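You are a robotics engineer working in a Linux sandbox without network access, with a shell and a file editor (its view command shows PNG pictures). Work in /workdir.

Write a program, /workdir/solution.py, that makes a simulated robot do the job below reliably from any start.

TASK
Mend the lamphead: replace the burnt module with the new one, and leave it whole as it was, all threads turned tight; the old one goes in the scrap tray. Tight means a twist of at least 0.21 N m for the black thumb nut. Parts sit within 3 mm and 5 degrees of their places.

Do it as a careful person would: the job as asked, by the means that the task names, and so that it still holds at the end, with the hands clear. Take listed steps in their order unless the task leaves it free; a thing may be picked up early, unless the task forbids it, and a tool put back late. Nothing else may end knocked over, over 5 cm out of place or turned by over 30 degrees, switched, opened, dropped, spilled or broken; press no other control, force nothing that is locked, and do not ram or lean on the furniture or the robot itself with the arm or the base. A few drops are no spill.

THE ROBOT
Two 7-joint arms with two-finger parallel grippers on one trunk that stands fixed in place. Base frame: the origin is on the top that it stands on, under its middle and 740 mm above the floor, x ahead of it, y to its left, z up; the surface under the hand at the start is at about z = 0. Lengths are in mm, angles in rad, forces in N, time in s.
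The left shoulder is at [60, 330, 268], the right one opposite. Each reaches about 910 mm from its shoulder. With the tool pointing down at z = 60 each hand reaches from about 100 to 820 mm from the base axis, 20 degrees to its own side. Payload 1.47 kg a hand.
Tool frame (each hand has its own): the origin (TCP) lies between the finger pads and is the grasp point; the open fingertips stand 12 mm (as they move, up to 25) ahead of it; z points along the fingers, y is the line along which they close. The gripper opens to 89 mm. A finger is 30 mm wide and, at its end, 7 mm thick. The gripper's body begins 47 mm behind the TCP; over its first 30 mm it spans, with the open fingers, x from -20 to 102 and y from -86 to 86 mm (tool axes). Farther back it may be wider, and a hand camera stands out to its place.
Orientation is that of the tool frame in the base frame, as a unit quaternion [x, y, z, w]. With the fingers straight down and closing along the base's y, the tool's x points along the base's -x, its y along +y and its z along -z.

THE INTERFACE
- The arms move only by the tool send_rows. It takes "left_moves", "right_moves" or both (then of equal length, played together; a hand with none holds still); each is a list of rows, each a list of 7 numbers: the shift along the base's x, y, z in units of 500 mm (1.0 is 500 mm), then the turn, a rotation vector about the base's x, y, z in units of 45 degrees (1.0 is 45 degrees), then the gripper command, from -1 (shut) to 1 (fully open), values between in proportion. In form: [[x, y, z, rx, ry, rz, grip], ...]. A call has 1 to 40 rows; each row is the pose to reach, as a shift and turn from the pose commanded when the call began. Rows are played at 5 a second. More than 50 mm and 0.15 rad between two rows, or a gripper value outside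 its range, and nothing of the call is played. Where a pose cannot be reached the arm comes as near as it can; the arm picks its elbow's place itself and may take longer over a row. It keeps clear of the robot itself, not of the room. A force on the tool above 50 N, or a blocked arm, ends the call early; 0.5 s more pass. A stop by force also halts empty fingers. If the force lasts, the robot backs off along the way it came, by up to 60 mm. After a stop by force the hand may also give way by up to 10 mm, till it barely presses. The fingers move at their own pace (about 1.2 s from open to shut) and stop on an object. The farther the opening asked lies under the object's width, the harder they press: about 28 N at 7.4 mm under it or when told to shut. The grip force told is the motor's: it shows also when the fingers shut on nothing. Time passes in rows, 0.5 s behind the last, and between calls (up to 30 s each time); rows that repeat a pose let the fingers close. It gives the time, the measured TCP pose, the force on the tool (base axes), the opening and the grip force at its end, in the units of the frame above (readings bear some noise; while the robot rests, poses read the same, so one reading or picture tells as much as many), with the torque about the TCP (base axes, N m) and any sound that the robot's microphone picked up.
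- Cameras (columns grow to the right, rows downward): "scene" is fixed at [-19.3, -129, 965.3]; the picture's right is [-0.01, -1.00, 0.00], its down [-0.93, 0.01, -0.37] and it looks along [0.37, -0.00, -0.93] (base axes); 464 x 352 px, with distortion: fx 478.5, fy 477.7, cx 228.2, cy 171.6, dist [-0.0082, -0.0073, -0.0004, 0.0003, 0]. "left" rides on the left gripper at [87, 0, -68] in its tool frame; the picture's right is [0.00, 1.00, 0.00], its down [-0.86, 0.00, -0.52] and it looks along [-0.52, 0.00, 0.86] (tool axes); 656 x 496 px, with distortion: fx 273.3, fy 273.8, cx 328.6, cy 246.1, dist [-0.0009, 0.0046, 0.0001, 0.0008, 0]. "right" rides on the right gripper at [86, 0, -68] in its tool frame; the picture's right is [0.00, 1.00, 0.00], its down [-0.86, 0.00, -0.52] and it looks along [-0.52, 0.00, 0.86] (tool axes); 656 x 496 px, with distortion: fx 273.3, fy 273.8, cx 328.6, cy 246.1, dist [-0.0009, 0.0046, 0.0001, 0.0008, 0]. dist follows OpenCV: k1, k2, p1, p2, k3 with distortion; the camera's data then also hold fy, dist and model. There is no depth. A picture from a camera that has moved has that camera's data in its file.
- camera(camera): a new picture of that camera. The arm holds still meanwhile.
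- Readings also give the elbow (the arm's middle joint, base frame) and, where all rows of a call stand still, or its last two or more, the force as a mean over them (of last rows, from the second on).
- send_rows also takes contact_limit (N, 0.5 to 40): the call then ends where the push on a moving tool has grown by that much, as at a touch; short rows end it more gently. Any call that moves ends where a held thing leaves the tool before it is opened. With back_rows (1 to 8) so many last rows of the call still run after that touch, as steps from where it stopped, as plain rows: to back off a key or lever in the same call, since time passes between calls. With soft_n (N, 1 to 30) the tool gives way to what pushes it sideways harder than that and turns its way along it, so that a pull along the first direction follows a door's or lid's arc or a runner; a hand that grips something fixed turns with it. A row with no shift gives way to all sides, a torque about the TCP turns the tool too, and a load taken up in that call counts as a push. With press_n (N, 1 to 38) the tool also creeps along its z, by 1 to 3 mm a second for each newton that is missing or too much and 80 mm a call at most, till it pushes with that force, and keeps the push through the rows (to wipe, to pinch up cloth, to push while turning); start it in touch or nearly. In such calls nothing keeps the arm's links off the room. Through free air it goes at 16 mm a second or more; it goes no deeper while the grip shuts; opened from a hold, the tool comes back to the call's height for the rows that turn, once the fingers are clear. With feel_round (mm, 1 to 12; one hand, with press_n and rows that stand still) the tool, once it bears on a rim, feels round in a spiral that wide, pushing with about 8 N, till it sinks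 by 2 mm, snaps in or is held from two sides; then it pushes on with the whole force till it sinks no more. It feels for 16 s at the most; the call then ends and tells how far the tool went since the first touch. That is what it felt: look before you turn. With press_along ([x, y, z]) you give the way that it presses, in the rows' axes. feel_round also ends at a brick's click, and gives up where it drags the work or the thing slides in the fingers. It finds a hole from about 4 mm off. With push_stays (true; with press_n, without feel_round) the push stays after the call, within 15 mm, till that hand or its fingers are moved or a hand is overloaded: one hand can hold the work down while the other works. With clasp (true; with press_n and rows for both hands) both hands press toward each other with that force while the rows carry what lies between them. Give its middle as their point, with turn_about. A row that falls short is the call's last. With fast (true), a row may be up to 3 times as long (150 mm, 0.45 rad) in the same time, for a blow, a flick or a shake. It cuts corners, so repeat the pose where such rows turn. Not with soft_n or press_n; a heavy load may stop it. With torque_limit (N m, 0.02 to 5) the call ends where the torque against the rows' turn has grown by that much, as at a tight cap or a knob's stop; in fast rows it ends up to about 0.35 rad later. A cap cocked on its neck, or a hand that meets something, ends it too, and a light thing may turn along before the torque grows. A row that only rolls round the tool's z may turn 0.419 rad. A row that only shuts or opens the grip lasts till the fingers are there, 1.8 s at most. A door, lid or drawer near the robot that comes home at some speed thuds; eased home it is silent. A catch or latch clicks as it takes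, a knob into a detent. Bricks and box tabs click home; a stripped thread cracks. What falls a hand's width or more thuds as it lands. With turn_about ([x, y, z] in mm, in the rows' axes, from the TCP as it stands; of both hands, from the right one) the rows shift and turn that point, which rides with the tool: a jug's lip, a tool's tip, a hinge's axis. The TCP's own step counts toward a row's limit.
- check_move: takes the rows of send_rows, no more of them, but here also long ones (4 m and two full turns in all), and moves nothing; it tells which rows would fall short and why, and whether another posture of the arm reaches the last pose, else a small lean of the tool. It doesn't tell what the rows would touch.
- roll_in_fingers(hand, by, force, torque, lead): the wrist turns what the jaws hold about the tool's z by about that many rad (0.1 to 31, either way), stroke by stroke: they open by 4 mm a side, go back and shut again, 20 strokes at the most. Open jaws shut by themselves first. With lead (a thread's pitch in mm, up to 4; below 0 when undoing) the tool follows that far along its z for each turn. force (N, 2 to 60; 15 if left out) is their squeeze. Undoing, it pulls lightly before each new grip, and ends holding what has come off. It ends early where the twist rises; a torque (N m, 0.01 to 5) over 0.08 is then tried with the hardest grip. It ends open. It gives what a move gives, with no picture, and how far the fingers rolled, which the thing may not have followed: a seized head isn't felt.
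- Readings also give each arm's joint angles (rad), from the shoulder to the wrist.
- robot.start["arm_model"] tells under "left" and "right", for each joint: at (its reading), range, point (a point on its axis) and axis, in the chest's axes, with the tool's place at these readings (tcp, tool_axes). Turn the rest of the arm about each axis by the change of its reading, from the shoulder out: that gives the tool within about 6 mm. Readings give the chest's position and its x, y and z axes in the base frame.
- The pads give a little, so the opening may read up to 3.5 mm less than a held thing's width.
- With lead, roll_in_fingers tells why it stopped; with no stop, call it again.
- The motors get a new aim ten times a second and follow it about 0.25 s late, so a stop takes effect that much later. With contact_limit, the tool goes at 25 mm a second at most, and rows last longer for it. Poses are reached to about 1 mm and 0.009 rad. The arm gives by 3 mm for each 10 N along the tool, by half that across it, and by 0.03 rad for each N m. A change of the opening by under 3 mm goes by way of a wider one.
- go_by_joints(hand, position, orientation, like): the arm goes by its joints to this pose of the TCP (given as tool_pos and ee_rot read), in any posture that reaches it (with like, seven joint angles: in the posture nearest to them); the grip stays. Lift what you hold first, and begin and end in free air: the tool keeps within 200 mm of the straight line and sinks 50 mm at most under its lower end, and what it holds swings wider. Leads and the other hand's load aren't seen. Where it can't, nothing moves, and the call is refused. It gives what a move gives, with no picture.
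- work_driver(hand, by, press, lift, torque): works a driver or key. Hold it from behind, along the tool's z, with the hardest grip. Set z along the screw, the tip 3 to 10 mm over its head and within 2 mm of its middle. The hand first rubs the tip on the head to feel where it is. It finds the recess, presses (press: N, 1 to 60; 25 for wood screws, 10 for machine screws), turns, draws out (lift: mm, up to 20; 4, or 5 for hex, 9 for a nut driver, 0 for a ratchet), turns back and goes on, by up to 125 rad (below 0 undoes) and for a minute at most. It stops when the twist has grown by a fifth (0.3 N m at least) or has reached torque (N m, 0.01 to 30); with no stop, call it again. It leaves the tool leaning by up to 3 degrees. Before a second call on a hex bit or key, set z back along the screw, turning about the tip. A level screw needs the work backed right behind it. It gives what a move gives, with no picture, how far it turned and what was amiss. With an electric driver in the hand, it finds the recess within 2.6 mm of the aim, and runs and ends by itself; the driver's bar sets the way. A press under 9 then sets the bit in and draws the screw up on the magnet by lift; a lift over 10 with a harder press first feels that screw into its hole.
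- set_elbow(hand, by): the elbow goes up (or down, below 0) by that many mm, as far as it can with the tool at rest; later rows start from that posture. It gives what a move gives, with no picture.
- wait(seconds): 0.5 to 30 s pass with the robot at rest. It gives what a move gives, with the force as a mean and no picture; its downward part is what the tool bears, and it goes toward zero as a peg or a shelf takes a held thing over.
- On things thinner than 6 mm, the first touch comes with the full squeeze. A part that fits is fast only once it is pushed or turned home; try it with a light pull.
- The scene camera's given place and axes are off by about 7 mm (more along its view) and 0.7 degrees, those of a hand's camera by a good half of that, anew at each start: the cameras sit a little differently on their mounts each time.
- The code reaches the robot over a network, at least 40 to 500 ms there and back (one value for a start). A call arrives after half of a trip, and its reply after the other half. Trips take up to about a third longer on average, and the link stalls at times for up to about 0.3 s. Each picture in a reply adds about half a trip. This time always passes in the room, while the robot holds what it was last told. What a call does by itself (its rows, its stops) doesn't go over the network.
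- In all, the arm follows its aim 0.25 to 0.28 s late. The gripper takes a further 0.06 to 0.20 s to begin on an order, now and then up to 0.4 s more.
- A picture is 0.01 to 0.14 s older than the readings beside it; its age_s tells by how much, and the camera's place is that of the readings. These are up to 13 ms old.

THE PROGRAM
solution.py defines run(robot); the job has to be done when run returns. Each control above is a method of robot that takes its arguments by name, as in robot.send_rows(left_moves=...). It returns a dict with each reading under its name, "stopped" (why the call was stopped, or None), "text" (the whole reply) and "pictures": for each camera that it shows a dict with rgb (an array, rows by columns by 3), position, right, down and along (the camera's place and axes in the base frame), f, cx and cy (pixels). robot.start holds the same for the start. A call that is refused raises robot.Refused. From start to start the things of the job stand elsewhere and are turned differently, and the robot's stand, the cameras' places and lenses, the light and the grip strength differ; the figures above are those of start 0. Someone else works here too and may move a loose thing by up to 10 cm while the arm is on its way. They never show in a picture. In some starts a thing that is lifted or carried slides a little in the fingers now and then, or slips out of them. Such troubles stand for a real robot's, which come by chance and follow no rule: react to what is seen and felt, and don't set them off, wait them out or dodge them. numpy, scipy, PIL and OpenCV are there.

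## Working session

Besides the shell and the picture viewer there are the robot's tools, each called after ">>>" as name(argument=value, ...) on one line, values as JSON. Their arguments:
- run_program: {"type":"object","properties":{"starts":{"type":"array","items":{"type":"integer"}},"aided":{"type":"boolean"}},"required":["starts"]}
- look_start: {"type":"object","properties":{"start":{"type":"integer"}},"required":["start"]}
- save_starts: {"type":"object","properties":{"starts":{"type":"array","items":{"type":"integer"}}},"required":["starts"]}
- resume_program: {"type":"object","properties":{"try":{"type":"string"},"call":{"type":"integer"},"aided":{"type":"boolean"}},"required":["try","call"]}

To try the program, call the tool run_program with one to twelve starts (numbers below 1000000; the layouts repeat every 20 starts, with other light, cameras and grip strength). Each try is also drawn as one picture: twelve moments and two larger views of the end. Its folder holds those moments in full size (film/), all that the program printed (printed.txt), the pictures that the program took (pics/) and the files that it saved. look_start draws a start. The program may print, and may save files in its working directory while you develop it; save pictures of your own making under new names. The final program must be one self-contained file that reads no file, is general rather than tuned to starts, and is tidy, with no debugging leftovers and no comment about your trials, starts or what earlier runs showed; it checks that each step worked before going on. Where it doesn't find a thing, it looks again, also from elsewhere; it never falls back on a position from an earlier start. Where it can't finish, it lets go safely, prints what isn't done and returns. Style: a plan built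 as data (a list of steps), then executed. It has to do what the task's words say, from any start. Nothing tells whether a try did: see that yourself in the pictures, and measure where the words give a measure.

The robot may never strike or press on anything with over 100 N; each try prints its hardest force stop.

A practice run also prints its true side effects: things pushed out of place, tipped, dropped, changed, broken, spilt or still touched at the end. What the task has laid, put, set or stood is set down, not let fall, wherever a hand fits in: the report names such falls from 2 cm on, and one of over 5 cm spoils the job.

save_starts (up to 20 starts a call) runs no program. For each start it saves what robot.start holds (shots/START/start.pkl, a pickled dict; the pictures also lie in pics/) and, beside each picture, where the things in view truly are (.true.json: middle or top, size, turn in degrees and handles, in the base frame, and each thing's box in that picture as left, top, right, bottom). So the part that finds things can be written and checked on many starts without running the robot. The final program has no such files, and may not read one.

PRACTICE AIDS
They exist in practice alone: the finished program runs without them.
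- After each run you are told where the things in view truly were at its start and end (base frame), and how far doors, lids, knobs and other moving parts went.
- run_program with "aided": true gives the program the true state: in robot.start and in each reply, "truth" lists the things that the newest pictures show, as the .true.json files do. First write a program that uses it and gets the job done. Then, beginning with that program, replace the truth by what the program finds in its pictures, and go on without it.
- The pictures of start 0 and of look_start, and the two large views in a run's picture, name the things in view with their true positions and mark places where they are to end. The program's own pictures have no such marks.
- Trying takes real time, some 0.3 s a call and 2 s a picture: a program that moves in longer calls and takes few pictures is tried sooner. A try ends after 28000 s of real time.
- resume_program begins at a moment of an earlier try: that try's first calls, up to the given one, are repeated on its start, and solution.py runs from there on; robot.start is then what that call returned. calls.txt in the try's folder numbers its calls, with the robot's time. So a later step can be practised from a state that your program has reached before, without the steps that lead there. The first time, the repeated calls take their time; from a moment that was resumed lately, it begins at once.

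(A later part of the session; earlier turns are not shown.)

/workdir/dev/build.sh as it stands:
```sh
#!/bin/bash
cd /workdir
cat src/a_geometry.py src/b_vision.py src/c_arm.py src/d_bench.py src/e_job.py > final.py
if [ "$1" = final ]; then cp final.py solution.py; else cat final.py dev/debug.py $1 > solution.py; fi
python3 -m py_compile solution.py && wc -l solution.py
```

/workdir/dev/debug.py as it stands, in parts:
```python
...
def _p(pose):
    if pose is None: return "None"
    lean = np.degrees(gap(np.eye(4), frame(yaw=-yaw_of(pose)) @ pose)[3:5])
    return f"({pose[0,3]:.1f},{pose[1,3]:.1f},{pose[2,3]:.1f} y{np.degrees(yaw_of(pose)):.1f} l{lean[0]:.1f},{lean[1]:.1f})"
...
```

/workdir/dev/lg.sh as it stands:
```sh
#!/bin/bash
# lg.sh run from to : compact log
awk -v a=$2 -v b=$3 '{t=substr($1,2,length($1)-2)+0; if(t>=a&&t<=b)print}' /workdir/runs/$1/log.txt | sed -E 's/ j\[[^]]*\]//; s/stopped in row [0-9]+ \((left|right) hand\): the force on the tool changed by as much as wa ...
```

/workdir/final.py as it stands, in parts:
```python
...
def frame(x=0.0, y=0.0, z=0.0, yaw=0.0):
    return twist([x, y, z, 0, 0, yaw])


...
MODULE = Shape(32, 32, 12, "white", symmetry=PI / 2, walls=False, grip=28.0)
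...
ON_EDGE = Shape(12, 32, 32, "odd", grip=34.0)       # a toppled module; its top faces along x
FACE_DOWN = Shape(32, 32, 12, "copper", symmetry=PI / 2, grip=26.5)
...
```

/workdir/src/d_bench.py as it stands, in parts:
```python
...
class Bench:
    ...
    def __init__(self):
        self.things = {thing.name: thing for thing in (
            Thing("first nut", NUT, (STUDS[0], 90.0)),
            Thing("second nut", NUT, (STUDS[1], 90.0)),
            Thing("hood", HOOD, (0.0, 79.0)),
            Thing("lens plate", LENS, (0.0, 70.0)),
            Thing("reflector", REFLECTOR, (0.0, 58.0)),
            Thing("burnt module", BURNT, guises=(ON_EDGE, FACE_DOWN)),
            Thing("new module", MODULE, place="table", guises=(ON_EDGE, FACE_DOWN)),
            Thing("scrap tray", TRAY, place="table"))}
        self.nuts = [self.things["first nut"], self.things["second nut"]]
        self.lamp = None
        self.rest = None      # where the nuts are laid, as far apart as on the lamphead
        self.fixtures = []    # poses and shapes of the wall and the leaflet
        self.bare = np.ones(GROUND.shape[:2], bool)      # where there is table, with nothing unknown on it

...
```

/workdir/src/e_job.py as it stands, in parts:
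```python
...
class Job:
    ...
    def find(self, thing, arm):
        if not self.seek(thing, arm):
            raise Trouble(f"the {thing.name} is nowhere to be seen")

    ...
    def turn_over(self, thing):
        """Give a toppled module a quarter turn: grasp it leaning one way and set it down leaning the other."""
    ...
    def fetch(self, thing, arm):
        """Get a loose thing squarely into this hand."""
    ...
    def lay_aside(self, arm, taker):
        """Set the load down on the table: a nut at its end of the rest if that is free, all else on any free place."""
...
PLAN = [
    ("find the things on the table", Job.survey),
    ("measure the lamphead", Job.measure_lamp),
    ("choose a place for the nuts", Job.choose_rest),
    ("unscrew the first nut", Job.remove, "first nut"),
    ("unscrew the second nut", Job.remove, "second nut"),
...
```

>>> run_program(starts=[1,4,10,11,13,14,15,16,17,18], aided=true)

```text
start 1: the program ran to its end; ended at 1545 s after 517 calls; force stops 0; side effects: none; picture: runs/018_start1/film.png
truly, at the start (base frame, mm): module middle [200.0, -6.0, 51.0], turned -90.0 degrees; module middle [200.0, -50.0, 51.0], turned -90.0 degrees; module middle [162.0, -257.0, 6.0], turned 21.0 degrees; reflector block middle [200.0, -50.0, 64.0], turned -90.0 degrees; lens plate middle [200.0, -50.0, 77.0], turned -90.0 degrees; lamp hood middle [200.0, -50.0, 84.0], turned -90.0 degrees; black thumb nut middle [200.0, 30.0, 99.0], turned -90.0 degrees; black thumb nut middle [200.0, -130.0, 99.0], turned -90.0 degrees; burnt module middle [200.0, -94.0, 51.0], turned -90.0 degrees; scrap top [320.0, 220.0, 4.0], turned -90.0 degrees; lamphead leaflet middle [404.0, -137.0, 133.0], turned -86.0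 degrees; scrap tray middle [320.0, 220.0, 15.0], turned -90.0 degrees
truly, at the end (base frame, mm): module middle [200.0, -6.0, 51.0], turned -90.0 degrees; module middle [200.0, -50.0, 51.0], turned -90.0 degrees; module middle [200.0, -94.0, 51.0], turned -90.0 degrees; reflector block middle [200.0, -49.0, 64.0], turned -90.0 degrees; lens plate middle [200.0, -50.0, 77.0], turned -90.0 degrees; lamp hood middle [199.0, -49.0, 84.0], turned -90.0 degrees; black thumb nut middle [200.0, 30.0, 99.0], turned -130.0 degrees; black thumb nut middle [200.0, -130.0, 99.0], turned 54.0 degrees; burnt module middle [317.0, 223.0, 10.0], turned -87.0 degrees; scrap top [320.0, 220.0, 4.0], turned -90.0 degrees
[979] put the hood back: the hood slipped out of the fingers
Done: the lamphead is mended, both nuts are tight and the burnt module is in the scrap tray.

start 4: the program ran to its end; ended at 1451 s after 390 calls; force stops 0; side effects: none; picture: runs/018_start4/film.png
truly, at the start (base frame, mm): module middle [300.0, -156.0, 51.0], turned -90.0 degrees; module middle [300.0, -200.0, 51.0], turned -90.0 degrees; module middle [191.0, -178.0, 6.0], turned 131.0 degrees; reflector block middle [300.0, -200.0, 64.0], turned -90.0 degrees; lens plate middle [300.0, -200.0, 77.0], turned -90.0 degrees; lamp hood middle [300.0, -200.0, 84.0], turned -90.0 degrees; black thumb nut middle [300.0, -120.0, 99.0], turned -90.0 degrees; black thumb nut middle [300.0, -280.0, 99.0], turned -90.0 degrees; burnt module middle [300.0, -244.0, 51.0], turned -90.0 degrees; scrap top [420.0, 70.0, 4.0], turned -90.0 degrees; scrap tray middle [420.0, 70.0, 15.0], turned -90.0 degrees; lamphead leaflet middle [580.0, -278.0, 133.0], turned -105.0 degrees
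truly, at the end (base frame, mm): module middle [300.0, -156.0, 51.0], turned -90.0 degrees; module middle [300.0, -200.0, 51.0], turned -90.0 degrees; module middle [300.0, -244.0, 51.0], turned 180.0 degrees; reflector block middle [301.0, -199.0, 64.0], turned -90.0 degrees; lens plate middle [300.0, -199.0, 77.0], turned -90.0 degrees; lamp hood middle [301.0, -199.0, 84.0], turned -90.0 degrees; black thumb nut middle [300.0, -120.0, 99.0], turned 56.0 degrees; black thumb nut middle [300.0, -280.0, 99.0], turned 53.0 degrees; burnt module middle [423.0, 69.0, 10.0], turned -137.0 degrees; scrap top [420.0, 70.0, 4.0], turned -90.0 degrees; strap clamp middle [379.0, 745.0, 5.0], turned 0.0 degrees; brass thumb nut middle [280.0, 790.0, 9.0], turned -90.0 degrees; strap clamp middle [379.0, 800.0, 5.0], turned 0.0 degrees
Done: the lamphead is mended, both nuts are tight and the burnt module is in the scrap tray.

start 10: the program ran to its end; ended at 1531 s after 447 calls; force stops 0; side effects: none; picture: runs/018_start10/film.png
truly, at the start (base frame, mm): module middle [250.0, -56.0, 51.0], turned -90.0 degrees; module middle [250.0, -100.0, 51.0], turned -90.0 degrees; module middle [359.0, -190.0, 6.0], turned -83.0 degrees; reflector block middle [250.0, -100.0, 64.0], turned -90.0 degrees; lens plate middle [250.0, -100.0, 77.0], turned -90.0 degrees; lamp hood middle [250.0, -100.0, 84.0], turned -90.0 degrees; black thumb nut middle [250.0, -20.0, 99.0], turned -90.0 degrees; black thumb nut middle [250.0, -180.0, 99.0], turned -90.0 degrees; burnt module middle [250.0, -144.0, 51.0], turned -90.0 degrees; scrap top [370.0, 170.0, 4.0], turned -90.0 degrees; lamphead leaflet middle [563.0, -26.0, 133.0], turned -84.0 degrees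; scrap tray middle [370.0, 170.0, 15.0], turned -90.0 degrees
truly, at the end (base frame, mm): module middle [250.0, -56.0, 51.0], turned -90.0 degrees; module middle [250.0, -100.0, 51.0], turned -90.0 degrees; module middle [250.0, -144.0, 51.0], turned 0.0 degrees; reflector block middle [250.0, -99.0, 64.0], turned -90.0 degrees; lens plate middle [251.0, -99.0, 77.0], turned -90.0 degrees; lamp hood middle [251.0, -100.0, 84.0], turned -90.0 degrees; black thumb nut middle [250.0, -20.0, 99.0], turned -116.0 degrees; black thumb nut middle [250.0, -180.0, 99.0], turned 47.0 degrees; burnt module middle [371.0, 174.0, 10.0], turned -132.0 degrees; scrap top [370.0, 170.0, 4.0], turned -90.0 degrees; strap clamp middle [329.0, 845.0, 5.0], turned 0.0 degrees
[852] put the lens plate back: the lens plate slipped out of the fingers
Done: the lamphead is mended, both nuts are tight and the burnt module is in the scrap tray.

start 11: the program ran to its end; ended at 1413 s after 413 calls; force stops 0; side effects: none; picture: runs/018_start11/film.png
truly, at the start (base frame, mm): module middle [250.0, -56.0, 51.0], turned -90.0 degrees; module middle [250.0, -100.0, 51.0], turned -90.0 degrees; module middle [338.0, -3.0, 6.0], turned -65.0 degrees; reflector block middle [250.0, -100.0, 64.0], turned -90.0 degrees; lens plate middle [250.0, -100.0, 77.0], turned -90.0 degrees; lamp hood middle [250.0, -100.0, 84.0], turned -90.0 degrees; black thumb nut middle [250.0, -20.0, 99.0], turned -90.0 degrees; black thumb nut middle [250.0, -180.0, 99.0], turned -90.0 degrees; burnt module middle [250.0, -144.0, 51.0], turned -90.0 degrees; scrap top [370.0, 170.0, 4.0], turned -90.0 degrees; lamphead leaflet middle [524.0, -204.0, 133.0], turned -92.0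 degrees; scrap tray middle [370.0, 170.0, 15.0], turned -90.0 degrees
truly, at the end (base frame, mm): module middle [250.0, -56.0, 51.0], turned -90.0 degrees; module middle [250.0, -100.0, 51.0], turned -90.0 degrees; module middle [250.0, -144.0, 51.0], turned 0.0 degrees; reflector block middle [251.0, -99.0, 64.0], turned -90.0 degrees; lens plate middle [251.0, -99.0, 77.0], turned -90.0 degrees; lamp hood middle [250.0, -100.0, 84.0], turned -90.0 degrees; black thumb nut middle [250.0, -20.0, 99.0], turned -148.0 degrees; black thumb nut middle [250.0, -180.0, 99.0], turned 52.0 degrees; burnt module middle [371.0, 175.0, 10.0], turned -137.0 degrees; scrap top [370.0, 170.0, 4.0], turned -90.0 degrees
Done: the lamphead is mended, both nuts are tight and the burnt module is in the scrap tray.

start 13: the program ran to its end; ended at 1371 s after 379 calls; force stops 0; side effects: none; picture: runs/018_start13/film.png
truly, at the start (base frame, mm): module middle [300.0, -106.0, 51.0], turned -90.0 degrees; module middle [300.0, -150.0, 51.0], turned -90.0 degrees; module middle [204.0, -163.0, 6.0], turned 119.0 degrees; reflector block middle [300.0, -150.0, 64.0], turned -90.0 degrees; lens plate middle [300.0, -150.0, 77.0], turned -90.0 degrees; lamp hood middle [300.0, -150.0, 84.0], turned -90.0 degrees; black thumb nut middle [300.0, -70.0, 99.0], turned -90.0 degrees; black thumb nut middle [300.0, -230.0, 99.0], turned -90.0 degrees; burnt module middle [300.0, -194.0, 51.0], turned -90.0 degrees; scrap top [420.0, 120.0, 4.0], turned -90.0 degrees; lamphead leaflet middle [627.0, -185.0, 133.0], turned -81.0 degrees; scrap tray middle [420.0, 120.0, 15.0], turned -90.0 degrees
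truly, at the end (base frame, mm): module middle [300.0, -106.0, 51.0], turned -90.0 degrees; module middle [300.0, -150.0, 51.0], turned -90.0 degrees; module middle [300.0, -194.0, 51.0], turned -180.0 degrees; reflector block middle [300.0, -149.0, 64.0], turned -90.0 degrees; lens plate middle [301.0, -150.0, 77.0], turned -90.0 degrees; lamp hood middle [300.0, -149.0, 84.0], turned -90.0 degrees; black thumb nut middle [300.0, -70.0, 99.0], turned -118.0 degrees; black thumb nut middle [300.0, -230.0, 99.0], turned 67.0 degrees; burnt module middle [422.0, 120.0, 10.0], turned -132.0 degrees; scrap top [420.0, 120.0, 4.0], turned -90.0 degrees; strap clamp middle [379.0, 795.0, 5.0], turned 0.0 degrees; brass thumb nut middle [280.0, 840.0, 9.0], turned -90.0 degrees
Done: the lamphead is mended, both nuts are tight and the burnt module is in the scrap tray.

start 14: the program ran to its end; ended at 1375 s after 398 calls; force stops 0; side effects: none; picture: runs/018_start14/film.png
truly, at the start (base frame, mm): module middle [250.0, -106.0, 51.0], turned -90.0 degrees; module middle [250.0, -150.0, 51.0], turned -90.0 degrees; module middle [334.0, -302.0, 6.0], turned -67.0 degrees; reflector block middle [250.0, -150.0, 64.0], turned -90.0 degrees; lens plate middle [250.0, -150.0, 77.0], turned -90.0 degrees; lamp hood middle [250.0, -150.0, 84.0], turned -90.0 degrees; black thumb nut middle [250.0, -70.0, 99.0], turned -90.0 degrees; black thumb nut middle [250.0, -230.0, 99.0], turned -90.0 degrees; burnt module middle [250.0, -194.0, 51.0], turned -90.0 degrees; scrap top [370.0, 120.0, 4.0], turned -90.0 degrees; lamphead leaflet middle [549.0, -209.0, 133.0], turned -88.0 degrees; scrap tray middle [370.0, 120.0, 15.0], turned -90.0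 degrees
truly, at the end (base frame, mm): module middle [250.0, -106.0, 51.0], turned -90.0 degrees; module middle [250.0, -150.0, 51.0], turned -90.0 degrees; module middle [250.0, -194.0, 51.0], turned 0.0 degrees; reflector block middle [251.0, -151.0, 64.0], turned -90.0 degrees; lens plate middle [249.0, -150.0, 77.0], turned -90.0 degrees; lamp hood middle [250.0, -149.0, 84.0], turned -90.0 degrees; black thumb nut middle [250.0, -70.0, 99.0], turned 65.0 degrees; black thumb nut middle [250.0, -230.0, 99.0], turned -120.0 degrees; burnt module middle [369.0, 119.0, 10.0], turned -133.0 degrees; scrap top [370.0, 120.0, 4.0], turned -90.0 degrees; strap clamp middle [329.0, 795.0, 5.0], turned 0.0 degrees; strap clamp middle [329.0, 850.0, 5.0], turned 0.0 degrees; brass thumb nut middle [230.0, 840.0, 9.0], turned -90.0 degrees
Done: the lamphead is mended, both nuts are tight and the burnt module is in the scrap tray.

start 15: the program ran to its end; ended at 1282 s after 376 calls; force stops 0; side effects: none; picture: runs/018_start15/film.png
truly, at the start (base frame, mm): module middle [300.0, -106.0, 51.0], turned -90.0 degrees; module middle [300.0, -150.0, 51.0], turned -90.0 degrees; module middle [390.0, -73.0, 6.0], turned 47.0 degrees; reflector block middle [300.0, -150.0, 64.0], turned -90.0 degrees; lens plate middle [300.0, -150.0, 77.0], turned -90.0 degrees; lamp hood middle [300.0, -150.0, 84.0], turned -90.0 degrees; black thumb nut middle [300.0, -70.0, 99.0], turned -90.0 degrees; black thumb nut middle [300.0, -230.0, 99.0], turned -90.0 degrees; burnt module middle [300.0, -194.0, 51.0], turned -90.0 degrees; scrap top [420.0, 120.0, 4.0], turned -90.0 degrees; scrap tray middle [420.0, 120.0, 15.0], turned -90.0 degrees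; lamphead leaflet middle [620.0, -157.0, 133.0], turned -98.0 degrees
truly, at the end (base frame, mm): module middle [300.0, -106.0, 51.0], turned -90.0 degrees; module middle [300.0, -150.0, 51.0], turned -90.0 degrees; module middle [300.0, -194.0, 51.0], turned 90.0 degrees; reflector block middle [300.0, -150.0, 64.0], turned -90.0 degrees; lens plate middle [301.0, -149.0, 77.0], turned -90.0 degrees; lamp hood middle [300.0, -149.0, 84.0], turned -90.0 degrees; black thumb nut middle [300.0, -70.0, 99.0], turned -159.0 degrees; black thumb nut middle [300.0, -230.0, 99.0], turned 35.0 degrees; burnt module middle [421.0, 123.0, 10.0], turned -137.0 degrees; scrap top [420.0, 120.0, 4.0], turned -90.0 degrees; strap clamp middle [379.0, 795.0, 5.0], turned 0.0 degrees; brass thumb nut middle [280.0, 840.0, 9.0], turned -90.0 degrees
Done: the lamphead is mended, both nuts are tight and the burnt module is in the scrap tray.

start 16: the program ran to its end; ended at 1369 s after 391 calls; force stops 0; side effects: none; picture: runs/018_start16/film.png
truly, at the start (base frame, mm): module middle [250.0, 44.0, 51.0], turned -90.0 degrees; module middle [250.0, 0.0, 51.0], turned -90.0 degrees; module middle [297.0, -300.0, 6.0], turned -17.0 degrees; reflector block middle [250.0, 0.0, 64.0], turned -90.0 degrees; lens plate middle [250.0, 0.0, 77.0], turned -90.0 degrees; lamp hood middle [250.0, 0.0, 84.0], turned -90.0 degrees; black thumb nut middle [250.0, 80.0, 99.0], turned -90.0 degrees; black thumb nut middle [250.0, -80.0, 99.0], turned -90.0 degrees; burnt module middle [250.0, -44.0, 51.0], turned -90.0 degrees; scrap top [370.0, 270.0, 4.0], turned -90.0 degrees; lamphead leaflet middle [581.0, -20.0, 133.0], turned -87.0 degrees;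 scrap tray middle [370.0, 270.0, 15.0], turned -90.0 degrees
truly, at the end (base frame, mm): module middle [250.0, 44.0, 51.0], turned -90.0 degrees; module middle [250.0, 0.0, 51.0], turned -90.0 degrees; module middle [250.0, -44.0, 51.0], turned 90.0 degrees; reflector block middle [250.0, 1.0, 64.0], turned -90.0 degrees; lens plate middle [250.0, 1.0, 77.0], turned -90.0 degrees; lamp hood middle [250.0, 0.0, 84.0], turned -90.0 degrees; black thumb nut middle [250.0, 80.0, 99.0], turned -135.0 degrees; black thumb nut middle [250.0, -80.0, 99.0], turned -120.0 degrees; burnt module middle [370.0, 270.0, 10.0], turned -132.0 degrees; scrap top [370.0, 270.0, 4.0], turned -90.0 degrees
Done: the lamphead is mended, both nuts are tight and the burnt module is in the scrap tray.

start 17: the program ran to its end; ended at 1389 s after 393 calls; force stops 0; side effects: none; picture: runs/018_start17/film.png
truly, at the start (base frame, mm): module middle [300.0, -206.0, 51.0], turned -90.0 degrees; module middle [300.0, -250.0, 51.0], turned -90.0 degrees; module middle [440.0, -284.0, 6.0], turned 60.0 degrees; reflector block middle [300.0, -250.0, 64.0], turned -90.0 degrees; lens plate middle [300.0, -250.0, 77.0], turned -90.0 degrees; lamp hood middle [300.0, -250.0, 84.0], turned -90.0 degrees; black thumb nut middle [300.0, -170.0, 99.0], turned -90.0 degrees; black thumb nut middle [300.0, -330.0, 99.0], turned -90.0 degrees; burnt module middle [300.0, -294.0, 51.0], turned -90.0 degrees; scrap top [420.0, 20.0, 4.0], turned -90.0 degrees; lamphead leaflet middle [626.0, -364.0, 133.0], turned -98.0 degrees; scrap tray middle [420.0, 20.0, 15.0], turned -90.0 degrees
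truly, at the end (base frame, mm): module middle [300.0, -206.0, 51.0], turned -90.0 degrees; module middle [300.0, -250.0, 51.0], turned -90.0 degrees; module middle [300.0, -294.0, 51.0], turned 0.0 degrees; reflector block middle [300.0, -249.0, 64.0], turned -90.0 degrees; lens plate middle [301.0, -251.0, 77.0], turned -90.0 degrees; lamp hood middle [300.0, -251.0, 84.0], turned -90.0 degrees; black thumb nut middle [300.0, -170.0, 99.0], turned 46.0 degrees; black thumb nut middle [300.0, -330.0, 99.0], turned 65.0 degrees; burnt module middle [423.0, 17.0, 10.0], turned -132.0 degrees; scrap top [420.0, 20.0, 4.0], turned -90.0 degrees; strap clamp middle [379.0, 695.0, 5.0], turned 0.0 degrees; brass thumb nut middle [280.0, 740.0, 9.0], turned -90.0 degrees; strap clamp middle [379.0, 750.0, 5.0], turned 0.0 degrees; brass thumb nut middle [280.0, 805.0, 9.0], turned -90.0 degrees
Done: the lamphead is mended, both nuts are tight and the burnt module is in the scrap tray.

start 18: the program ran to its end; ended at 1427 s after 444 calls; force stops 0; side effects: none; picture: runs/018_start18/film.png
truly, at the start (base frame, mm): module middle [200.0, -6.0, 51.0], turned -90.0 degrees; module middle [200.0, -50.0, 51.0], turned -90.0 degrees; module middle [284.0, -180.0, 6.0], turned 52.0 degrees; reflector block middle [200.0, -50.0, 64.0], turned -90.0 degrees; lens plate middle [200.0, -50.0, 77.0], turned -90.0 degrees; lamp hood middle [200.0, -50.0, 84.0], turned -90.0 degrees; black thumb nut middle [200.0, 30.0, 99.0], turned -90.0 degrees; black thumb nut middle [200.0, -130.0, 99.0], turned -90.0 degrees; burnt module middle [200.0, -94.0, 51.0], turned -90.0 degrees; scrap top [320.0, 220.0, 4.0], turned -90.0 degrees; scrap tray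 middle [320.0, 220.0, 15.0], turned -90.0 degrees; lamphead leaflet middle [518.0, -41.0, 133.0], turned -91.0 degrees
truly, at the end (base frame, mm): module middle [200.0, -6.0, 51.0], turned -90.0 degrees; module middle [200.0, -50.0, 51.0], turned -90.0 degrees; module middle [200.0, -94.0, 51.0], turned 180.0 degrees; reflector block middle [201.0, -49.0, 64.0], turned -90.0 degrees; lens plate middle [200.0, -50.0, 77.0], turned -90.0 degrees; lamp hood middle [200.0, -49.0, 84.0], turned -90.0 degrees; black thumb nut middle [200.0, 30.0, 99.0], turned -136.0 degrees; black thumb nut middle [200.0, -130.0, 99.0], turned 34.0 degrees; burnt module middle [320.0, 223.0, 10.0], turned -88.0 degrees; scrap top [320.0, 220.0, 4.0], turned -90.0 degrees
[807] put the lens plate back: the fingers met something beside the lens plate
Done: the lamphead is mended, both nuts are tight and the burnt module is in the scrap tray.
```

```bash
cd /workdir; dev/lg.sh 018_start1 915 1130 170 | grep -v "^\[[0-9]*\] \(search\|refine\)" | head -90
```

```text
[924] move (320.6,-460.5,61.4 y150.1 l-0.3,-0.1) -> None  @(319.9,-460.5,61.4 y149.7 l-0.3,0.1) op49.6 F[-0.8, -0.3, -1.4]
[924] look 48 (319.9,-460.5,61.4 y149.7 l-0.3,0.1) lens plate[320, -460, 45]y150.0t0 nut[390, -499, 9]y165.0t0 nut[252, -420, 9]y5.0t0
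[924] check_hold . -> True  hold(0.6,0.1,-23.3 y-0.1 l0.3,0.3)
[925] move (320.6,-460.4,53.3 y150.1 l-0.3,-0.3) -> None  @(322.2,-460.6,53.0 y150.3 l-0.4,-0.3) op49.6 F[0.5, 0.2, -0.8]
[926] move (320.9,-460.4,53.2 y150.1 l-0.4,-0.3) -> None  @(320.2,-460.6,52.9 y149.7 l-0.4,-0.3) op49.6 F[0.1, -0.7, -1.8]
[928] move (320.6,-460.4,36.3 y150.1 l-0.3,-0.3) -> TOUCH  @(320.6,-458.9,41.8 y150.5 l-0.3,0.1) op49.6 F[0.3, 1, -1.7]
[930] set_fingers 64 -> None  @(320.6,-458.9,41.8 y150.5 l-0.3,0.1) op64.5 F[0, 0.6, 0.2]
[931] move (320.6,-458.9,31.3 y150.5) -> None  @(320.7,-459.1,30.9 y150.5 l-0.3,0.1) op64.5 F[-0.2, 0.5, 0.3]
[933] set_fingers 0 -> None  @(320.6,-458.9,30.9 y150.3 l0.1,0.0) op49.9 F[0, -0.2, -0.1]
[933] look 49 (320.6,-458.9,30.9 y150.3 l0.1,0.0) lens plate[320, -459, 25]y150.0t0 nut[390, -499, 9]y165.0t0 nut[252, -420, 9]y5.0t0
[933] check_hold . -> True  hold(0.2,0.1,-11.9 y0.1 l-0.1,-0.3)
[934] move (320.6,-458.9,45.9 y150.3 l0.1,0.0) -> None  @(320.2,-459.1,46.4 y150.3 l0.1,0.0) op49.9 F[0.8, -0.2, -1.6]
[944] move (199.9,-49.8,133.9 y-90.1 l0.1,0.3) -> None  @(202.5,-50.3,132.7 y-90.2 l-0.1,0.1) op49.9 F[-0.5, 0.5, -1.8]
[944] look 50 (202.5,-50.3,132.7 y-90.2 l-0.1,0.1) lens plate[202, -50, 127]y-90.0t0
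[944] check_hold . -> True  hold(0.2,0,-12.0 y0.1 l-0.1,-0.2)
[945] move (200,-49.8,120.0 y-90.2 l0.1,0.2) -> None  @(197.8,-50,120.6 y-90.3 l0.2,0.4) op49.9 F[-0.1, -0.2, -0.7]
[946] move (199.6,-49.8,120.1 y-90.2 l0.1,0.3) -> None  @(199.7,-49.3,120.4 y-90.3 l-0.1,0.1) op49.9 F[0.4, 1.2, -0.3]
[947] move (199.9,-49.7,120.1 y-90.2 l0.1,0.2) -> None  @(199.5,-49.8,120.5 y-89.8 l0.2,0.3) op49.9 F[0.3, -0.5, -1.5]
[948] move (199.8,-49.8,120.2 y-90.1 l0.1,0.2) -> None  @(200.2,-50.5,120.0 y-89.8 l0.2,0.3) op49.9 F[-0.1, -0.1, -1.4]
[949] move (200.1,-50,120.0 y-90.1 l0.1,0.2) -> None  @(199.4,-49.7,119.2 y-90.4 l0.1,0.2) op49.9 F[0.3, -0.1, -0.7]
[950] move (199.8,-49.7,119.7 y-90.3 l0.1,0.2) -> None  @(200.3,-49.1,119.7 y-90.4 l0.1,0.2) op49.9 F[0.9, 0.4, -1.2]
[952] move (200,-49.8,108.0 y-90.2 l0.1,0.2) -> None  @(199.1,-50.6,107.4 y-90.0 l0.1,0.2) op49.9 F[0.5, 0.2, -0.3]
[954] move (199.1,-50.6,79.0 y-90.0 l0.1,0.2) -> None  @(200.2,-49.3,83.0 y-89.8 l0,0.2) op49.9 F[-0.8, -0.3, 4.4]
[955] move (200.2,-49.3,79.0 y-89.8 l0,0.2) -> TOUCH  @(200.1,-49.5,83.0 y-89.8 l0,0.2) op49.9 F[0, -1.1, 2.4]
[957] set_fingers 64 -> None  @(200.1,-49.4,83.0 y-89.8 l0,0.2) op64.1 F[-0.9, -0.1, 0.4]
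[959] move (200.1,-49.4,101.0 y-89.8 l0,0.2) -> None  @(200.6,-49.5,100.7 y-89.8 l0,0.2) op64.1 F[0, -1.2, -0.2]
[959] ===== put the hood back
[965] move (295,-460.1,180.0 y-179.8) -> None  @(295.8,-460.9,180.2 y-179.7 l0.2,0.2) op64.1 F[0.6, -1, 0.4]
[965] look 51 (295.8,-460.9,180.2 y-179.7 l0.2,0.2) nut[390, -499, 9]y165.0t0 nut[252, -420, 9]y5.0t0
[965] check_rest . -> True 
[969] move (200.6,-600.2,64.5 y-179.8) -> None  @(197.9,-598.4,63.9 y179.9 l-0.1,-0.5) op77.8 F[0.6, 0.6, 0.6]
[969] look 52 (197.9,-598.4,63.9 y179.9 l-0.1,-0.5) lamp hood[200, -600, 6]y-180.0t0
[971] move (200.3,-600.1,44.5 y-179.8) -> None  @(200.8,-601,45.2 y-179.7 l-0.2,0.3) op77.8 F[-0.4, -0.5, 0]
[972] move (200.4,-600.2,44.6 y-179.8 l-0,0.1) -> None  @(200.9,-599.4,44.9 y-179.7 l0.2,-0.1) op77.8 F[0.1, -0.7, 0.3]
[974] move (200.3,-600.1,22.5 y-179.8) -> None  @(201.6,-600.9,22.6 y179.9 l0.1,-0.2) op77.8 F[0.3, 1.1, 0.6]
[976] set_fingers 0 -> None  @(201.7,-601.3,22.9 y179.8 l0,-0.1) op56.4 F[0.1, 0.2, -0.6]
[976] look 53 (201.7,-601.3,22.9 y179.8 l0,-0.1) lamp hood[200, -601, 6]y180.0t0
[976] check_hold . -> True  hold(1.2,0,-22.6 y0.0 l-0,0.1)
[977] move (201.7,-601.3,34.9 y179.8 l0,-0.1) -> None  @(200.7,-601.2,34.4 y179.9) op56.4 F[0.4, -0.4, -0.6]
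[979] move (321.1,-460.6,60.6 y150.0 l0,-0.1) -> TROUBLE  @(245,-547.8,58.5 y160.2 l0.3,-0.2) op0.1 F[0.6, -1, 0.6]
[979] !!!!! put the hood back the hood slipped out of the fingers
[979]    slip at (245,-547.8,58.5 y160.2 l0.3,-0.2) 0.1 stopped in row 7 (hand): the held thing left the tool; the commanded pose is now the measured one []
[979]    lost hood (243.7,-547.5,35.9 y160.2 l0.2,-0.1)
[979] ===== free the hands
[981] set_fingers 40 -> None  @(244.3,-548.3,58.6 y160.2 l0.3,-0.2) op40.0 F[0.6, -1, -0.1]
[983] move (244.3,-548.3,83.6 y160.2 l0.3,-0.2) -> None  @(245.1,-548.2,83.6 y160.1 l0.2,-0.1) op40.0 F[0, 0.6, -0.5]
[983] ===== put the hood back
[990] move (250.6,-523.4,170.0 y74.0) -> None  @(248.8,-525.4,168.8 y74.1 l-0.1,-0.1) op88.7 F[0, 0.3, 0.5]
[990] look 54 (248.8,-525.4,168.8 y74.1 l-0.1,-0.1) lamp hood[200, -598, 6]y180.0t0 nut[252, -420, 9]y5.0t0
[1001] move (185.5,-618,150.0 y-124.8) -> None  @(185.8,-615.8,151.4 y-124.6 l0.1,-0.1) op88.7 F[-0.8, 0.4, 1.1]
[1001] look 55 (185.8,-615.8,151.4 y-124.6 l0.1,-0.1) lamp hood[200, -598, 6]y180.0t0
[1008] move (190.4,-574.3,150.0 y111.9) -> None  @(191,-573.9,149.6 y111.8 l-0.2,0.0) op88.7 F[0, -0.1, 1.4]
[1008] look 56 (191,-573.9,149.6 y111.8 l-0.2,0.0) lamp hood[200, -598, 6]y180.0t0
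[1014] move (222.4,-586.8,150.0 y25.2) -> None  @(222.8,-586.9,149.8 y25.1 l-0,-0.1) op88.7 F[-0.1, 0.1, 0]
[1014] look 57 (222.8,-586.9,149.8 y25.1 l-0,-0.1) lamp hood[200, -598, 6]y180.0t0
[1014] measure . hood [view55 view56 view57] (199.7,-597.5,0.0 y-179.3) -> True (199.9,-598.2,0.0 y179.9)purple
[1021] move (327.2,-436.1,180.0 y73.2) -> None  @(327.2,-438.2,179.0 y73.2 l-0.2,0.1) op88.7 F[0.2, 0, -1]
[1021] look 58 (327.2,-438.2,179.0 y73.2 l-0.2,0.1) nut[390, -499, 9]y165.0t0 nut[252, -420, 9]y5.0t0
[1021] check_rest . -> True 
[1028] move (199.9,-598.2,64.5 y179.9) -> None  @(199.5,-596.5,66.5 y-179.9 l-0.1,0.0) op77.9 F[0.2, 0.7, -0.6]
[1028] look 59 (199.5,-596.5,66.5 y-179.9 l-0.1,0.0) lamp hood[200, -598, 6]y180.0t0
[1030] move (200,-597.9,44.5 y179.9) -> None  @(201.1,-598.7,43.4 y179.8 l0.2,-0.1) op77.9 F[-0.2, 0.1, -0.2]
[1031] move (200.3,-598.1,44.3 y179.9) -> None  @(199.8,-597.9,44.2 y179.8 l0.2,-0.1) op77.9 F[0.3, 0, 0.3]
[1033] move (200,-597.9,22.5 y179.9) -> None  @(200,-598.1,22.6 y179.7 l-0.1,0.2) op77.9 F[0.1, 0.4, -0.7]
[1035] set_fingers 0 -> None  @(200.2,-598.2,22.7 y179.7 l-0,0.2) op56.1 F[-0.5, 0.8, 1.2]
[1035] look 60 (200.2,-598.2,22.7 y179.7 l-0,0.2) lamp hood[200, -598, 6]y180.0t0
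[1035] check_hold . -> True  hold(0.3,0,-22.7 y0.1 l-0,-0.3)
[1036] move (200.2,-598.2,34.7 y179.7 l-0,0.2) -> None  @(199.8,-597.8,34.3 y179.7 l-0,0.2) op56.1 F[-0.4, 0.1, -2.3]
[1040] move (320.2,-460.1,60.7 y149.9 l0,0.3) -> None  @(320.2,-459.1,61.6 y150.1 l-0,0.1) op56.1 F[0.1, 0, -0.4]
[1040] look 61 (320.2,-459.1,61.6 y150.1 l-0,0.1) lamp hood[320, -459, 44]y150.0t0 nut[390, -499, 9]y165.0t0 nut[252, -420, 9]y5.0t0
[1040] check_hold . -> True  hold(0.3,0,-22.7 y0.2 l-0,-0.3)
[1041] move (320.2,-460,52.7 y149.8 l0,0.3) -> None  @(319.7,-460.7,53.1 y150.1 l0.1,0.5) op56.1 F[0.5, 0.3, -0.8]
[1042] move (320.2,-460,35.7 y149.8 l0,0.3) -> TOUCH  @(320.6,-459.5,40.7 y149.6 l0.1,0.4) op56.1 F[0.2, 0.7, -0.3]
[1044] set_fingers 70 -> None  @(320.2,-459.1,40.6 y149.5 l0.1,0.3) op69.9 F[-0.4, 0, 0.4]
[1046] move (320.2,-459.1,30.5 y149.5) -> None  @(320.7,-460,30.7 y149.5 l0.1,0.3) op69.9 F[-1, 1.3, 0.4]
[1047] set_fingers 0 -> None  @(320.9,-460.1,30.6 y149.6 l-0.2,-0.3) op55.6 F[1.7, -0.4, 0.8]
[1047] look 62 (320.9,-460.1,30.6 y149.6 l-0.2,-0.3) lamp hood[321, -460, 24]y150.0t0 nut[390, -499, 9]y165.0t0 nut[252, -420, 9]y5.0t0
[1047] check_hold . -> True  hold(0.1,0.1,-15.8 y0.0 l0.1,1.2)
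[1049] move (320.9,-460.1,45.6 y149.6 l-0.2,-0.3) -> None  @(320.8,-460.2,45.9 y149.6 l-0.2,-0.3) op55.6 F[1.4, 0.4, -0.8]
[1058] move (200,-49.5,137.8 y-90.1 l-0.1,-1.2) -> None  @(199,-50.9,136.9 y-90.0 l-0.2,-1.1) op55.6 F[-0.4, -0.7, -1.2]
[1058] look 63 (199,-50.9,136.9 y-90.0 l-0.2,-1.1) lamp hood[199, -51, 130]y-90.0t1
[1058] check_hold . -> True  hold(0.1,0.1,-15.8 y0.1 l0.1,1.2)
[1060] move (200,-49.5,123.8 y-90.1 l-0.1,-1.2) -> None  @(199.7,-49.1,123.7 y-90.0 l-0.2,-1.1) op55.6 F[-0.3, 0, -0.1]
[1062] move (200,-49.5,111.8 y-90.1 l-0.1,-1.2) -> None  @(202.1,-47.3,116.5 y-90.0 l-0.1,-0.2) op55.6 F[-0.9, -0.1, 5.8]
[1063] move (202.1,-47.3,91.8 y-90.0 l-0.1,-0.2) -> TOUCH  @(202.4,-47.8,116.9 y-89.8 l-0.2,-0.7) op55.6 F[-1, 0.6, 1.6]
[1064] move (202.4,-47.8,133.8 y-89.8 l-0.2,-0.7) -> None  @(200.7,-49.3,133.5 y-90.3 l-0.2,-1.4) op55.6 F[-0.4, -0.2, 0.2]
[1064] look 64 (200.7,-49.3,133.5 y-90.3 l-0.2,-1.4) lamp hood[201, -49, 126]y-90.0t1
[1064] check_hold . -> True  hold(0.1,0.1,-15.7 y0.1 l0.1,1.3)
[1066] move (200,-49.5,123.7 y-90.1 l-0.1,-1.3) -> None  @(200.1,-49.5,123.2 y-89.8 l0.2,-1.0) op55.6 F[0.7, -0.7, -0.8]
[1067] move (200,-49.5,123.6 y-90.1 l-0.1,-1.2) -> None  @(200.3,-49.3,123.2 y-90.3 l-0.2,-1.5) op55.6 F[-0.8, -0.4, -0.5]
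```

```bash
cd /workdir; dev/lg.sh 018_start10 795 900 170 | grep -v "^\[[0-9]*\] \(search\|refine\)" | head -60; echo; dev/lg.sh 018_start18 785 830 170 | head -30
```

```text
[797] move (380.2,-40.5,61.8 y90.0 l0.2,-0.2) -> None  @(378.7,-41.3,59.6 y89.9 l0.2,-0.1) op44.0 F[0.3, -0.5, -0.6]
[797] look 38 (378.7,-41.3,59.6 y89.9 l0.2,-0.1) reflector block[379, -41, 42]y-90.0t0 nut[379, 39, 9]y-58.0t0 nut[381, -122, 9]y75.0t0
[797] check_hold . -> True  hold(0.4,0.1,-23.1 y-179.9 l0.2,0.1)
[799] move (380.2,-40.4,53.1 y89.9 l0.2,0.1) -> None  @(380.7,-40,53.9 y89.9 l0.2,-0.1) op44.0 F[0, 0.4, -2.3]
[801] move (380.2,-40.4,36.1 y89.9 l0.2,0.1) -> TOUCH  @(380.3,-39.9,42.7 y89.9 l0.2,-0.1) op44.0 F[-0.2, -0.1, -1.3]
[803] set_fingers 58 -> None  @(380.4,-39.8,42.8 y89.9 l0.2,-0.1) op59.2 F[-0.6, 0.5, 0.6]
[804] move (380.4,-39.8,32.2 y89.9) -> None  @(380.8,-39.7,31.4 y89.9 l0.2,-0.1) op59.2 F[0.7, 0.3, -0.9]
[806] set_fingers 0 -> None  @(380.1,-39.6,31.4 y89.8 l-0.2,-0.0) op43.7 F[0.3, 0.9, -0.9]
[806] look 39 (380.1,-39.6,31.4 y89.8 l-0.2,-0.0) reflector block[380, -39, 24]y-90.0t0 nut[379, 39, 9]y-58.0t0 nut[381, -123, 9]y75.0t0
[806] check_hold . -> True  hold(0.2,0.1,-12.2 y-179.8 l-0.1,-0.0)
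[809] move (380.1,-39.6,46.4 y89.8 l-0.2,-0.0) -> None  @(380.2,-39.6,46.4 y89.8 l-0.2,-0.0) op43.7 F[-0.8, -0.6, -2.3]
[812] move (250.1,-100,134.2 y89.9 l-0.1,-0.0) -> None  @(251.7,-100.1,134.6 y89.8 l-0.1,0.1) op43.7 F[0, 1.3, -2.3]
[812] look 40 (251.7,-100.1,134.6 y89.8 l-0.1,0.1) reflector block[252, -100, 127]y-90.0t0
[812] check_hold . -> True  hold(0.1,0.2,-12.2 y-179.7 l-0.1,0.1)
[814] move (250.2,-100,120.2 y89.8 l-0.1,0.1) -> None  @(249.5,-100.7,120.3 y89.8 l-0.1,0.1) op43.7 F[0.1, 0.6, -1.8]
[816] move (250.1,-100.1,120.2 y89.8 l-0.1,0.1) -> None  @(249.8,-99.9,120.5 y89.8 l-0.2,-0.0) op43.7 F[-0.3, 0.8, -1.6]
[818] move (250.2,-100,108.2 y89.8 l-0.1,0.1) -> None  @(249.9,-100,108.1 y89.8 l-0.1,0.1) op43.7 F[0.3, -0.1, -2]
[821] move (249.9,-100,67.2 y89.8 l-0.1,0.1) -> TOUCH  @(250.2,-99.5,71.5 y89.8 l-0.1,0.1) op43.7 F[0.5, -0.5, -2.1]
[823] move (250.2,-99.5,67.2 y89.8 l-0.1,0.1) -> TOUCH  @(250.2,-99.5,71.5 y89.8 l-0.1,0.1) op43.7 F[0.1, -1, -0.7]
[824] set_fingers 58 -> None  @(250.2,-99.6,71.5 y89.8 l-0.1,0.1) op58.4 F[-0.2, 0, 0.2]
[826] move (250.2,-99.6,89.5 y89.8 l-0.1,0.1) -> None  @(250,-99.4,89.0 y89.8 l-0.1,0.1) op58.4 F[-0.4, 0.3, 0.1]
[826] ===== put the lens plate back
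[830] move (360.3,-24.6,180.0 y142.0) -> None  @(360.1,-25.7,179.9 y141.7) op58.4 F[-0.2, -0.3, 1]
[830] look 41 (360.1,-25.7,179.9 y141.7) nut[379, 39, 9]y-58.0t0 nut[381, -123, 9]y75.0t0
[830] check_rest . -> True 
[838] move (460.9,-459.9,65.3 y-149.8) -> None  @(460.9,-459.1,66.6 y-149.7 l0,0.1) op72.5 F[-0.1, -0.1, 0.6]
[838] look 42 (460.9,-459.1,66.6 y-149.7 l0,0.1) lens plate[461, -460, 7]y-150.0t0
[841] move (461,-460,45.3 y-149.8) -> None  @(460.7,-459.7,45.3 y-149.7) op72.5 F[0.4, 0.5, -0.6]
[843] move (461,-460,23.3 y-149.8) -> None  @(460.8,-459.8,22.1 y-149.7) op72.5 F[-0.7, 0.3, 0.4]
[845] set_fingers 0 -> None  @(461.5,-459.9,22.9 y-149.7 l0,0.1) op50.1 F[-1.1, 0, 3.8]
[845] look 43 (461.5,-459.9,22.9 y-149.7 l0,0.1) lens plate[461, -460, 7]y-150.0t0
[845] check_hold . -> True  hold(0.5,0.1,-23.4 y-0.1 l-0,-0.1)
[847] move (461.5,-459.9,34.9 y-149.7 l0,0.1) -> None  @(461.7,-460.5,34.4 y-149.7 l0,0.1) op50.1 F[0.9, 0.1, -0.7]
[852] move (379.9,-39.6,61.4 y-89.9 l0,0.1) -> TROUBLE  @(419,-329.2,59.9 y-100.7 l0.1,-0.2) op16.2 F[0.3, -0.5, 0.2]
[852] !!!!! put the lens plate back the lens plate slipped out of the fingers
[852]    slip at (419,-329.2,59.9 y-100.7 l0.1,-0.2) 16.2 stopped in row 18 (hand): the held thing left the tool; the commanded pose is now the measured one []
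[852]    lost lens plate (419,-329.8,36.5 y-100.8 l0.1,-0.4)
[852] ===== free the hands
[855] move (419,-329.2,84.9 y-100.7 l0.1,-0.2) -> None  @(417.9,-331.4,84.6 y-101.0 l0.1,-0.2) op0.0 F[1.5, -0.6, 0.8]
[855] ===== put the lens plate back
[862] move (394.2,-326.8,170.0 y173.3) -> None  @(394.7,-327.2,169.3 y173.5) op88.7 F[-0.8, 0, -0.4]
[862] look 44 (394.7,-327.2,169.3 y173.5) lens plate[421, -345, 18]y-103.0t0 lamp hood[360, -321, 6]y180.0t0
[871] move (431.8,-318.2,165.0 y85.0) -> None  @(431.7,-317.5,165.5 y85.1 l0,-0.2) op88.7 F[1.2, -0.4, -0.1]
[871] look 45 (431.7,-317.5,165.5 y85.1 l0,-0.2) lens plate[421, -345, 18]y-103.0t0 lamp hood[360, -321, 6]y180.0t0
[884] move (432,-368,165.0 y-84.6) -> None  @(432.2,-368.1,165.6 y-84.6 l0,0.2) op88.7 F[0, 0.8, 1]
[884] look 46 (432.2,-368.1,165.6 y-84.6 l0,0.2) lens plate[421, -345, 18]y-103.0t0 lamp hood[360, -321, 6]y180.0t0
[892] move (404.9,-339.7,165.0 y172.2) -> None  @(404.4,-340.3,164.4 y172.5 l-0.1,0.1) op88.7 F[-0.2, 0.1, -0.1]
[892] look 47 (404.4,-340.3,164.4 y172.5 l-0.1,0.1) lens plate[421, -345, 18]y-103.0t0 lamp hood[360, -321, 6]y180.0t0
[892] measure . lens plate [view45 view46 view47] (429.7,-343.1,35.0 y-101.1) -> True (421.8,-344.8,9.4 y-102.7 l1,0.4)glass

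[786] move (199.9,-50.6,68.5 y90.0 l0,-0.2) -> TOUCH  @(200.2,-50,72.5 y90.0 l0,-0.2) op43.8 F[1.1, -0.3, -2.6]
[787] move (200.2,-50,68.5 y90.0 l0,-0.2) -> TOUCH  @(200.4,-49.8,72.4 y90.0 l0,-0.2) op43.8 F[0, -0.9, -1]
[789] set_fingers 58 -> None  @(200.4,-49.9,72.3 y90.0 l0,-0.2) op58.4 F[-0.6, -0.2, 0.2]
[790] move (200.4,-49.9,90.3 y90.0 l0,-0.2) -> None  @(200.2,-49.3,90.8 y90.0 l0,-0.3) op58.4 F[-0.3, 0.5, 0.7]
[790] ===== put the lens plate back
[794] move (298.4,-7.4,180.0 y149.8) -> None  @(298.6,-8.3,179.9 y149.5 l0,-0.1) op58.4 F[0, -0.5, 1.4]
[794] look 42 (298.6,-8.3,179.9 y149.5 l0,-0.1) nut[320, 61, 9]y-105.0t0 nut[320, -101, 9]y72.0t0
[794] search [view42] dark (319.6,61,0.0 y-120.1) 110 . -> [(320.4,61.8,0.0 y-120.1) 0.96] 
[794] refine [view42] dark (320.4,61.8,0.0 y-120.1) . 10 False -> [(320.1,61.3,-0.0 y-120.1) 1.00] 
[794] search [view42] dark (319.7,-99.7,0.0 y-150.2) 110 . -> [(320.5,-100.9,0.0 y-150.2) 0.99] 
[794] refine [view42] dark (320.5,-100.9,0.0 y-150.2) . 10 False -> [(320,-100.8,-0.0 y-150.2) 1.00] 
[794] check_rest . -> True 
[803] move (260.8,-540.4,65.3 y89.9) -> None  @(261.5,-539.7,65.2 y90.3 l0.2,0.5) op72.3 F[0.6, -0.7, 0.4]
[803] look 43 (261.5,-539.7,65.2 y90.3 l0.2,0.5) lens plate[261, -541, 7]y-90.0t0
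[803] search [view43] glass (260.8,-540.4,0.0 y-90.1) 110 . -> [(259.4,-537.8,0.0 y-90.4) 0.99] 
[803] refine [view43] glass (259.4,-537.8,0.0 y-90.4) . 10 False -> [(260.8,-540.9,-0.0 y-90.0) 1.00] 
[806] move (260.8,-540.9,45.3 y90.0) -> None  @(260.6,-540.5,45.7 y90.0 l-0.4,-0.2) op72.3 F[0.2, -0.3, 0]
[807] move (260.8,-540.9,23.3 y90.0) -> TOUCH  @(260.6,-541.8,29.1 y90.0 l0.2,-0.3) op72.3 F[0.3, -0.8, 0.7]
[807] !!!!! put the lens plate back the fingers met something beside the lens plate
[807] ===== free the hands
[810] move (260.6,-541.8,54.1 y90.0 l0.2,-0.3) -> None  @(260.4,-541.9,54.4 y90.0 l0.2,-0.3) op72.3 F[-0.2, -0.2, 0.3]
[810] ===== put the lens plate back
[816] move (285.8,-539.1,170.0 y4.3) -> None  @(286,-538.4,170.1 y4.5 l0,0.3) op89.1 F[0.3, 0, 0.1]
[816] look 44 (286,-538.4,170.1 y4.5 l0,0.3) lens plate[207, -507, 7]y-90.0t0
[816] search [view44] glass (260.8,-540.9,0.0 y-90.0) 130 . -> [(207.5,-506.2,0.0 y-90.3) 0.99] 
[816] search [view44] glass (260.8,-540.9,15.0 y-90.0) 130 . -> [(207.5,-510.2,15.0 y-90.3) 0.91] 
[816] search [view44] glass (260.8,-540.9,35.0 y-90.0) 130 . -> [(207.5,-506.2,35.0 y-90.3) 0.76] 
[816] search [view44] glass (260.8,-540.9,65.0 y-90.0) 130 . -> [(277.5,-678.2,65.0 y-180.0) 0.74] 
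[816] search [view44] glass (260.8,-540.9,95.0 y-90.0) 130 . -> [(277.5,-670.2,95.0 y-9.1) 0.51] 
[830] move (216.3,-555.4,150.0 y-132.7) -> None  @(216.4,-556,149.4 y-133.0 l0.2,0.1) op89.1 F[0.7, 0.2, 0.7]
```

```bash
cd /workdir; cat > dev/x_turn.py <<'E'

def _topple(j):
    t = j.things["new module"]
    j.find(t, j.main)
    if t.shape is MODULE:
        t.shape = FACE_DOWN
        j.turn_over(t)
        j.find(t, j.main)
    print("after first", t.shape.tone, _p(t.pose))
    if t.shape is ON_EDGE:
        t.pose = t.pose @ frame(yaw=PI)
        j.turn_over(t)
    print("after second", t.shape.tone, _p(t.pose))
def _right(j):
    t = j.things["new module"]
    j.fetch(t, j.main)
    print("held", t.shape.tone, _p(j.main.hold))
    j.lay_aside(j.main, j.main)
PLAN[3:] = [("topple", _topple), ("right", _right)]
ATTEMPTS = 3
E
dev/build.sh dev/x_turn.py
```

```text
1539 solution.py
```

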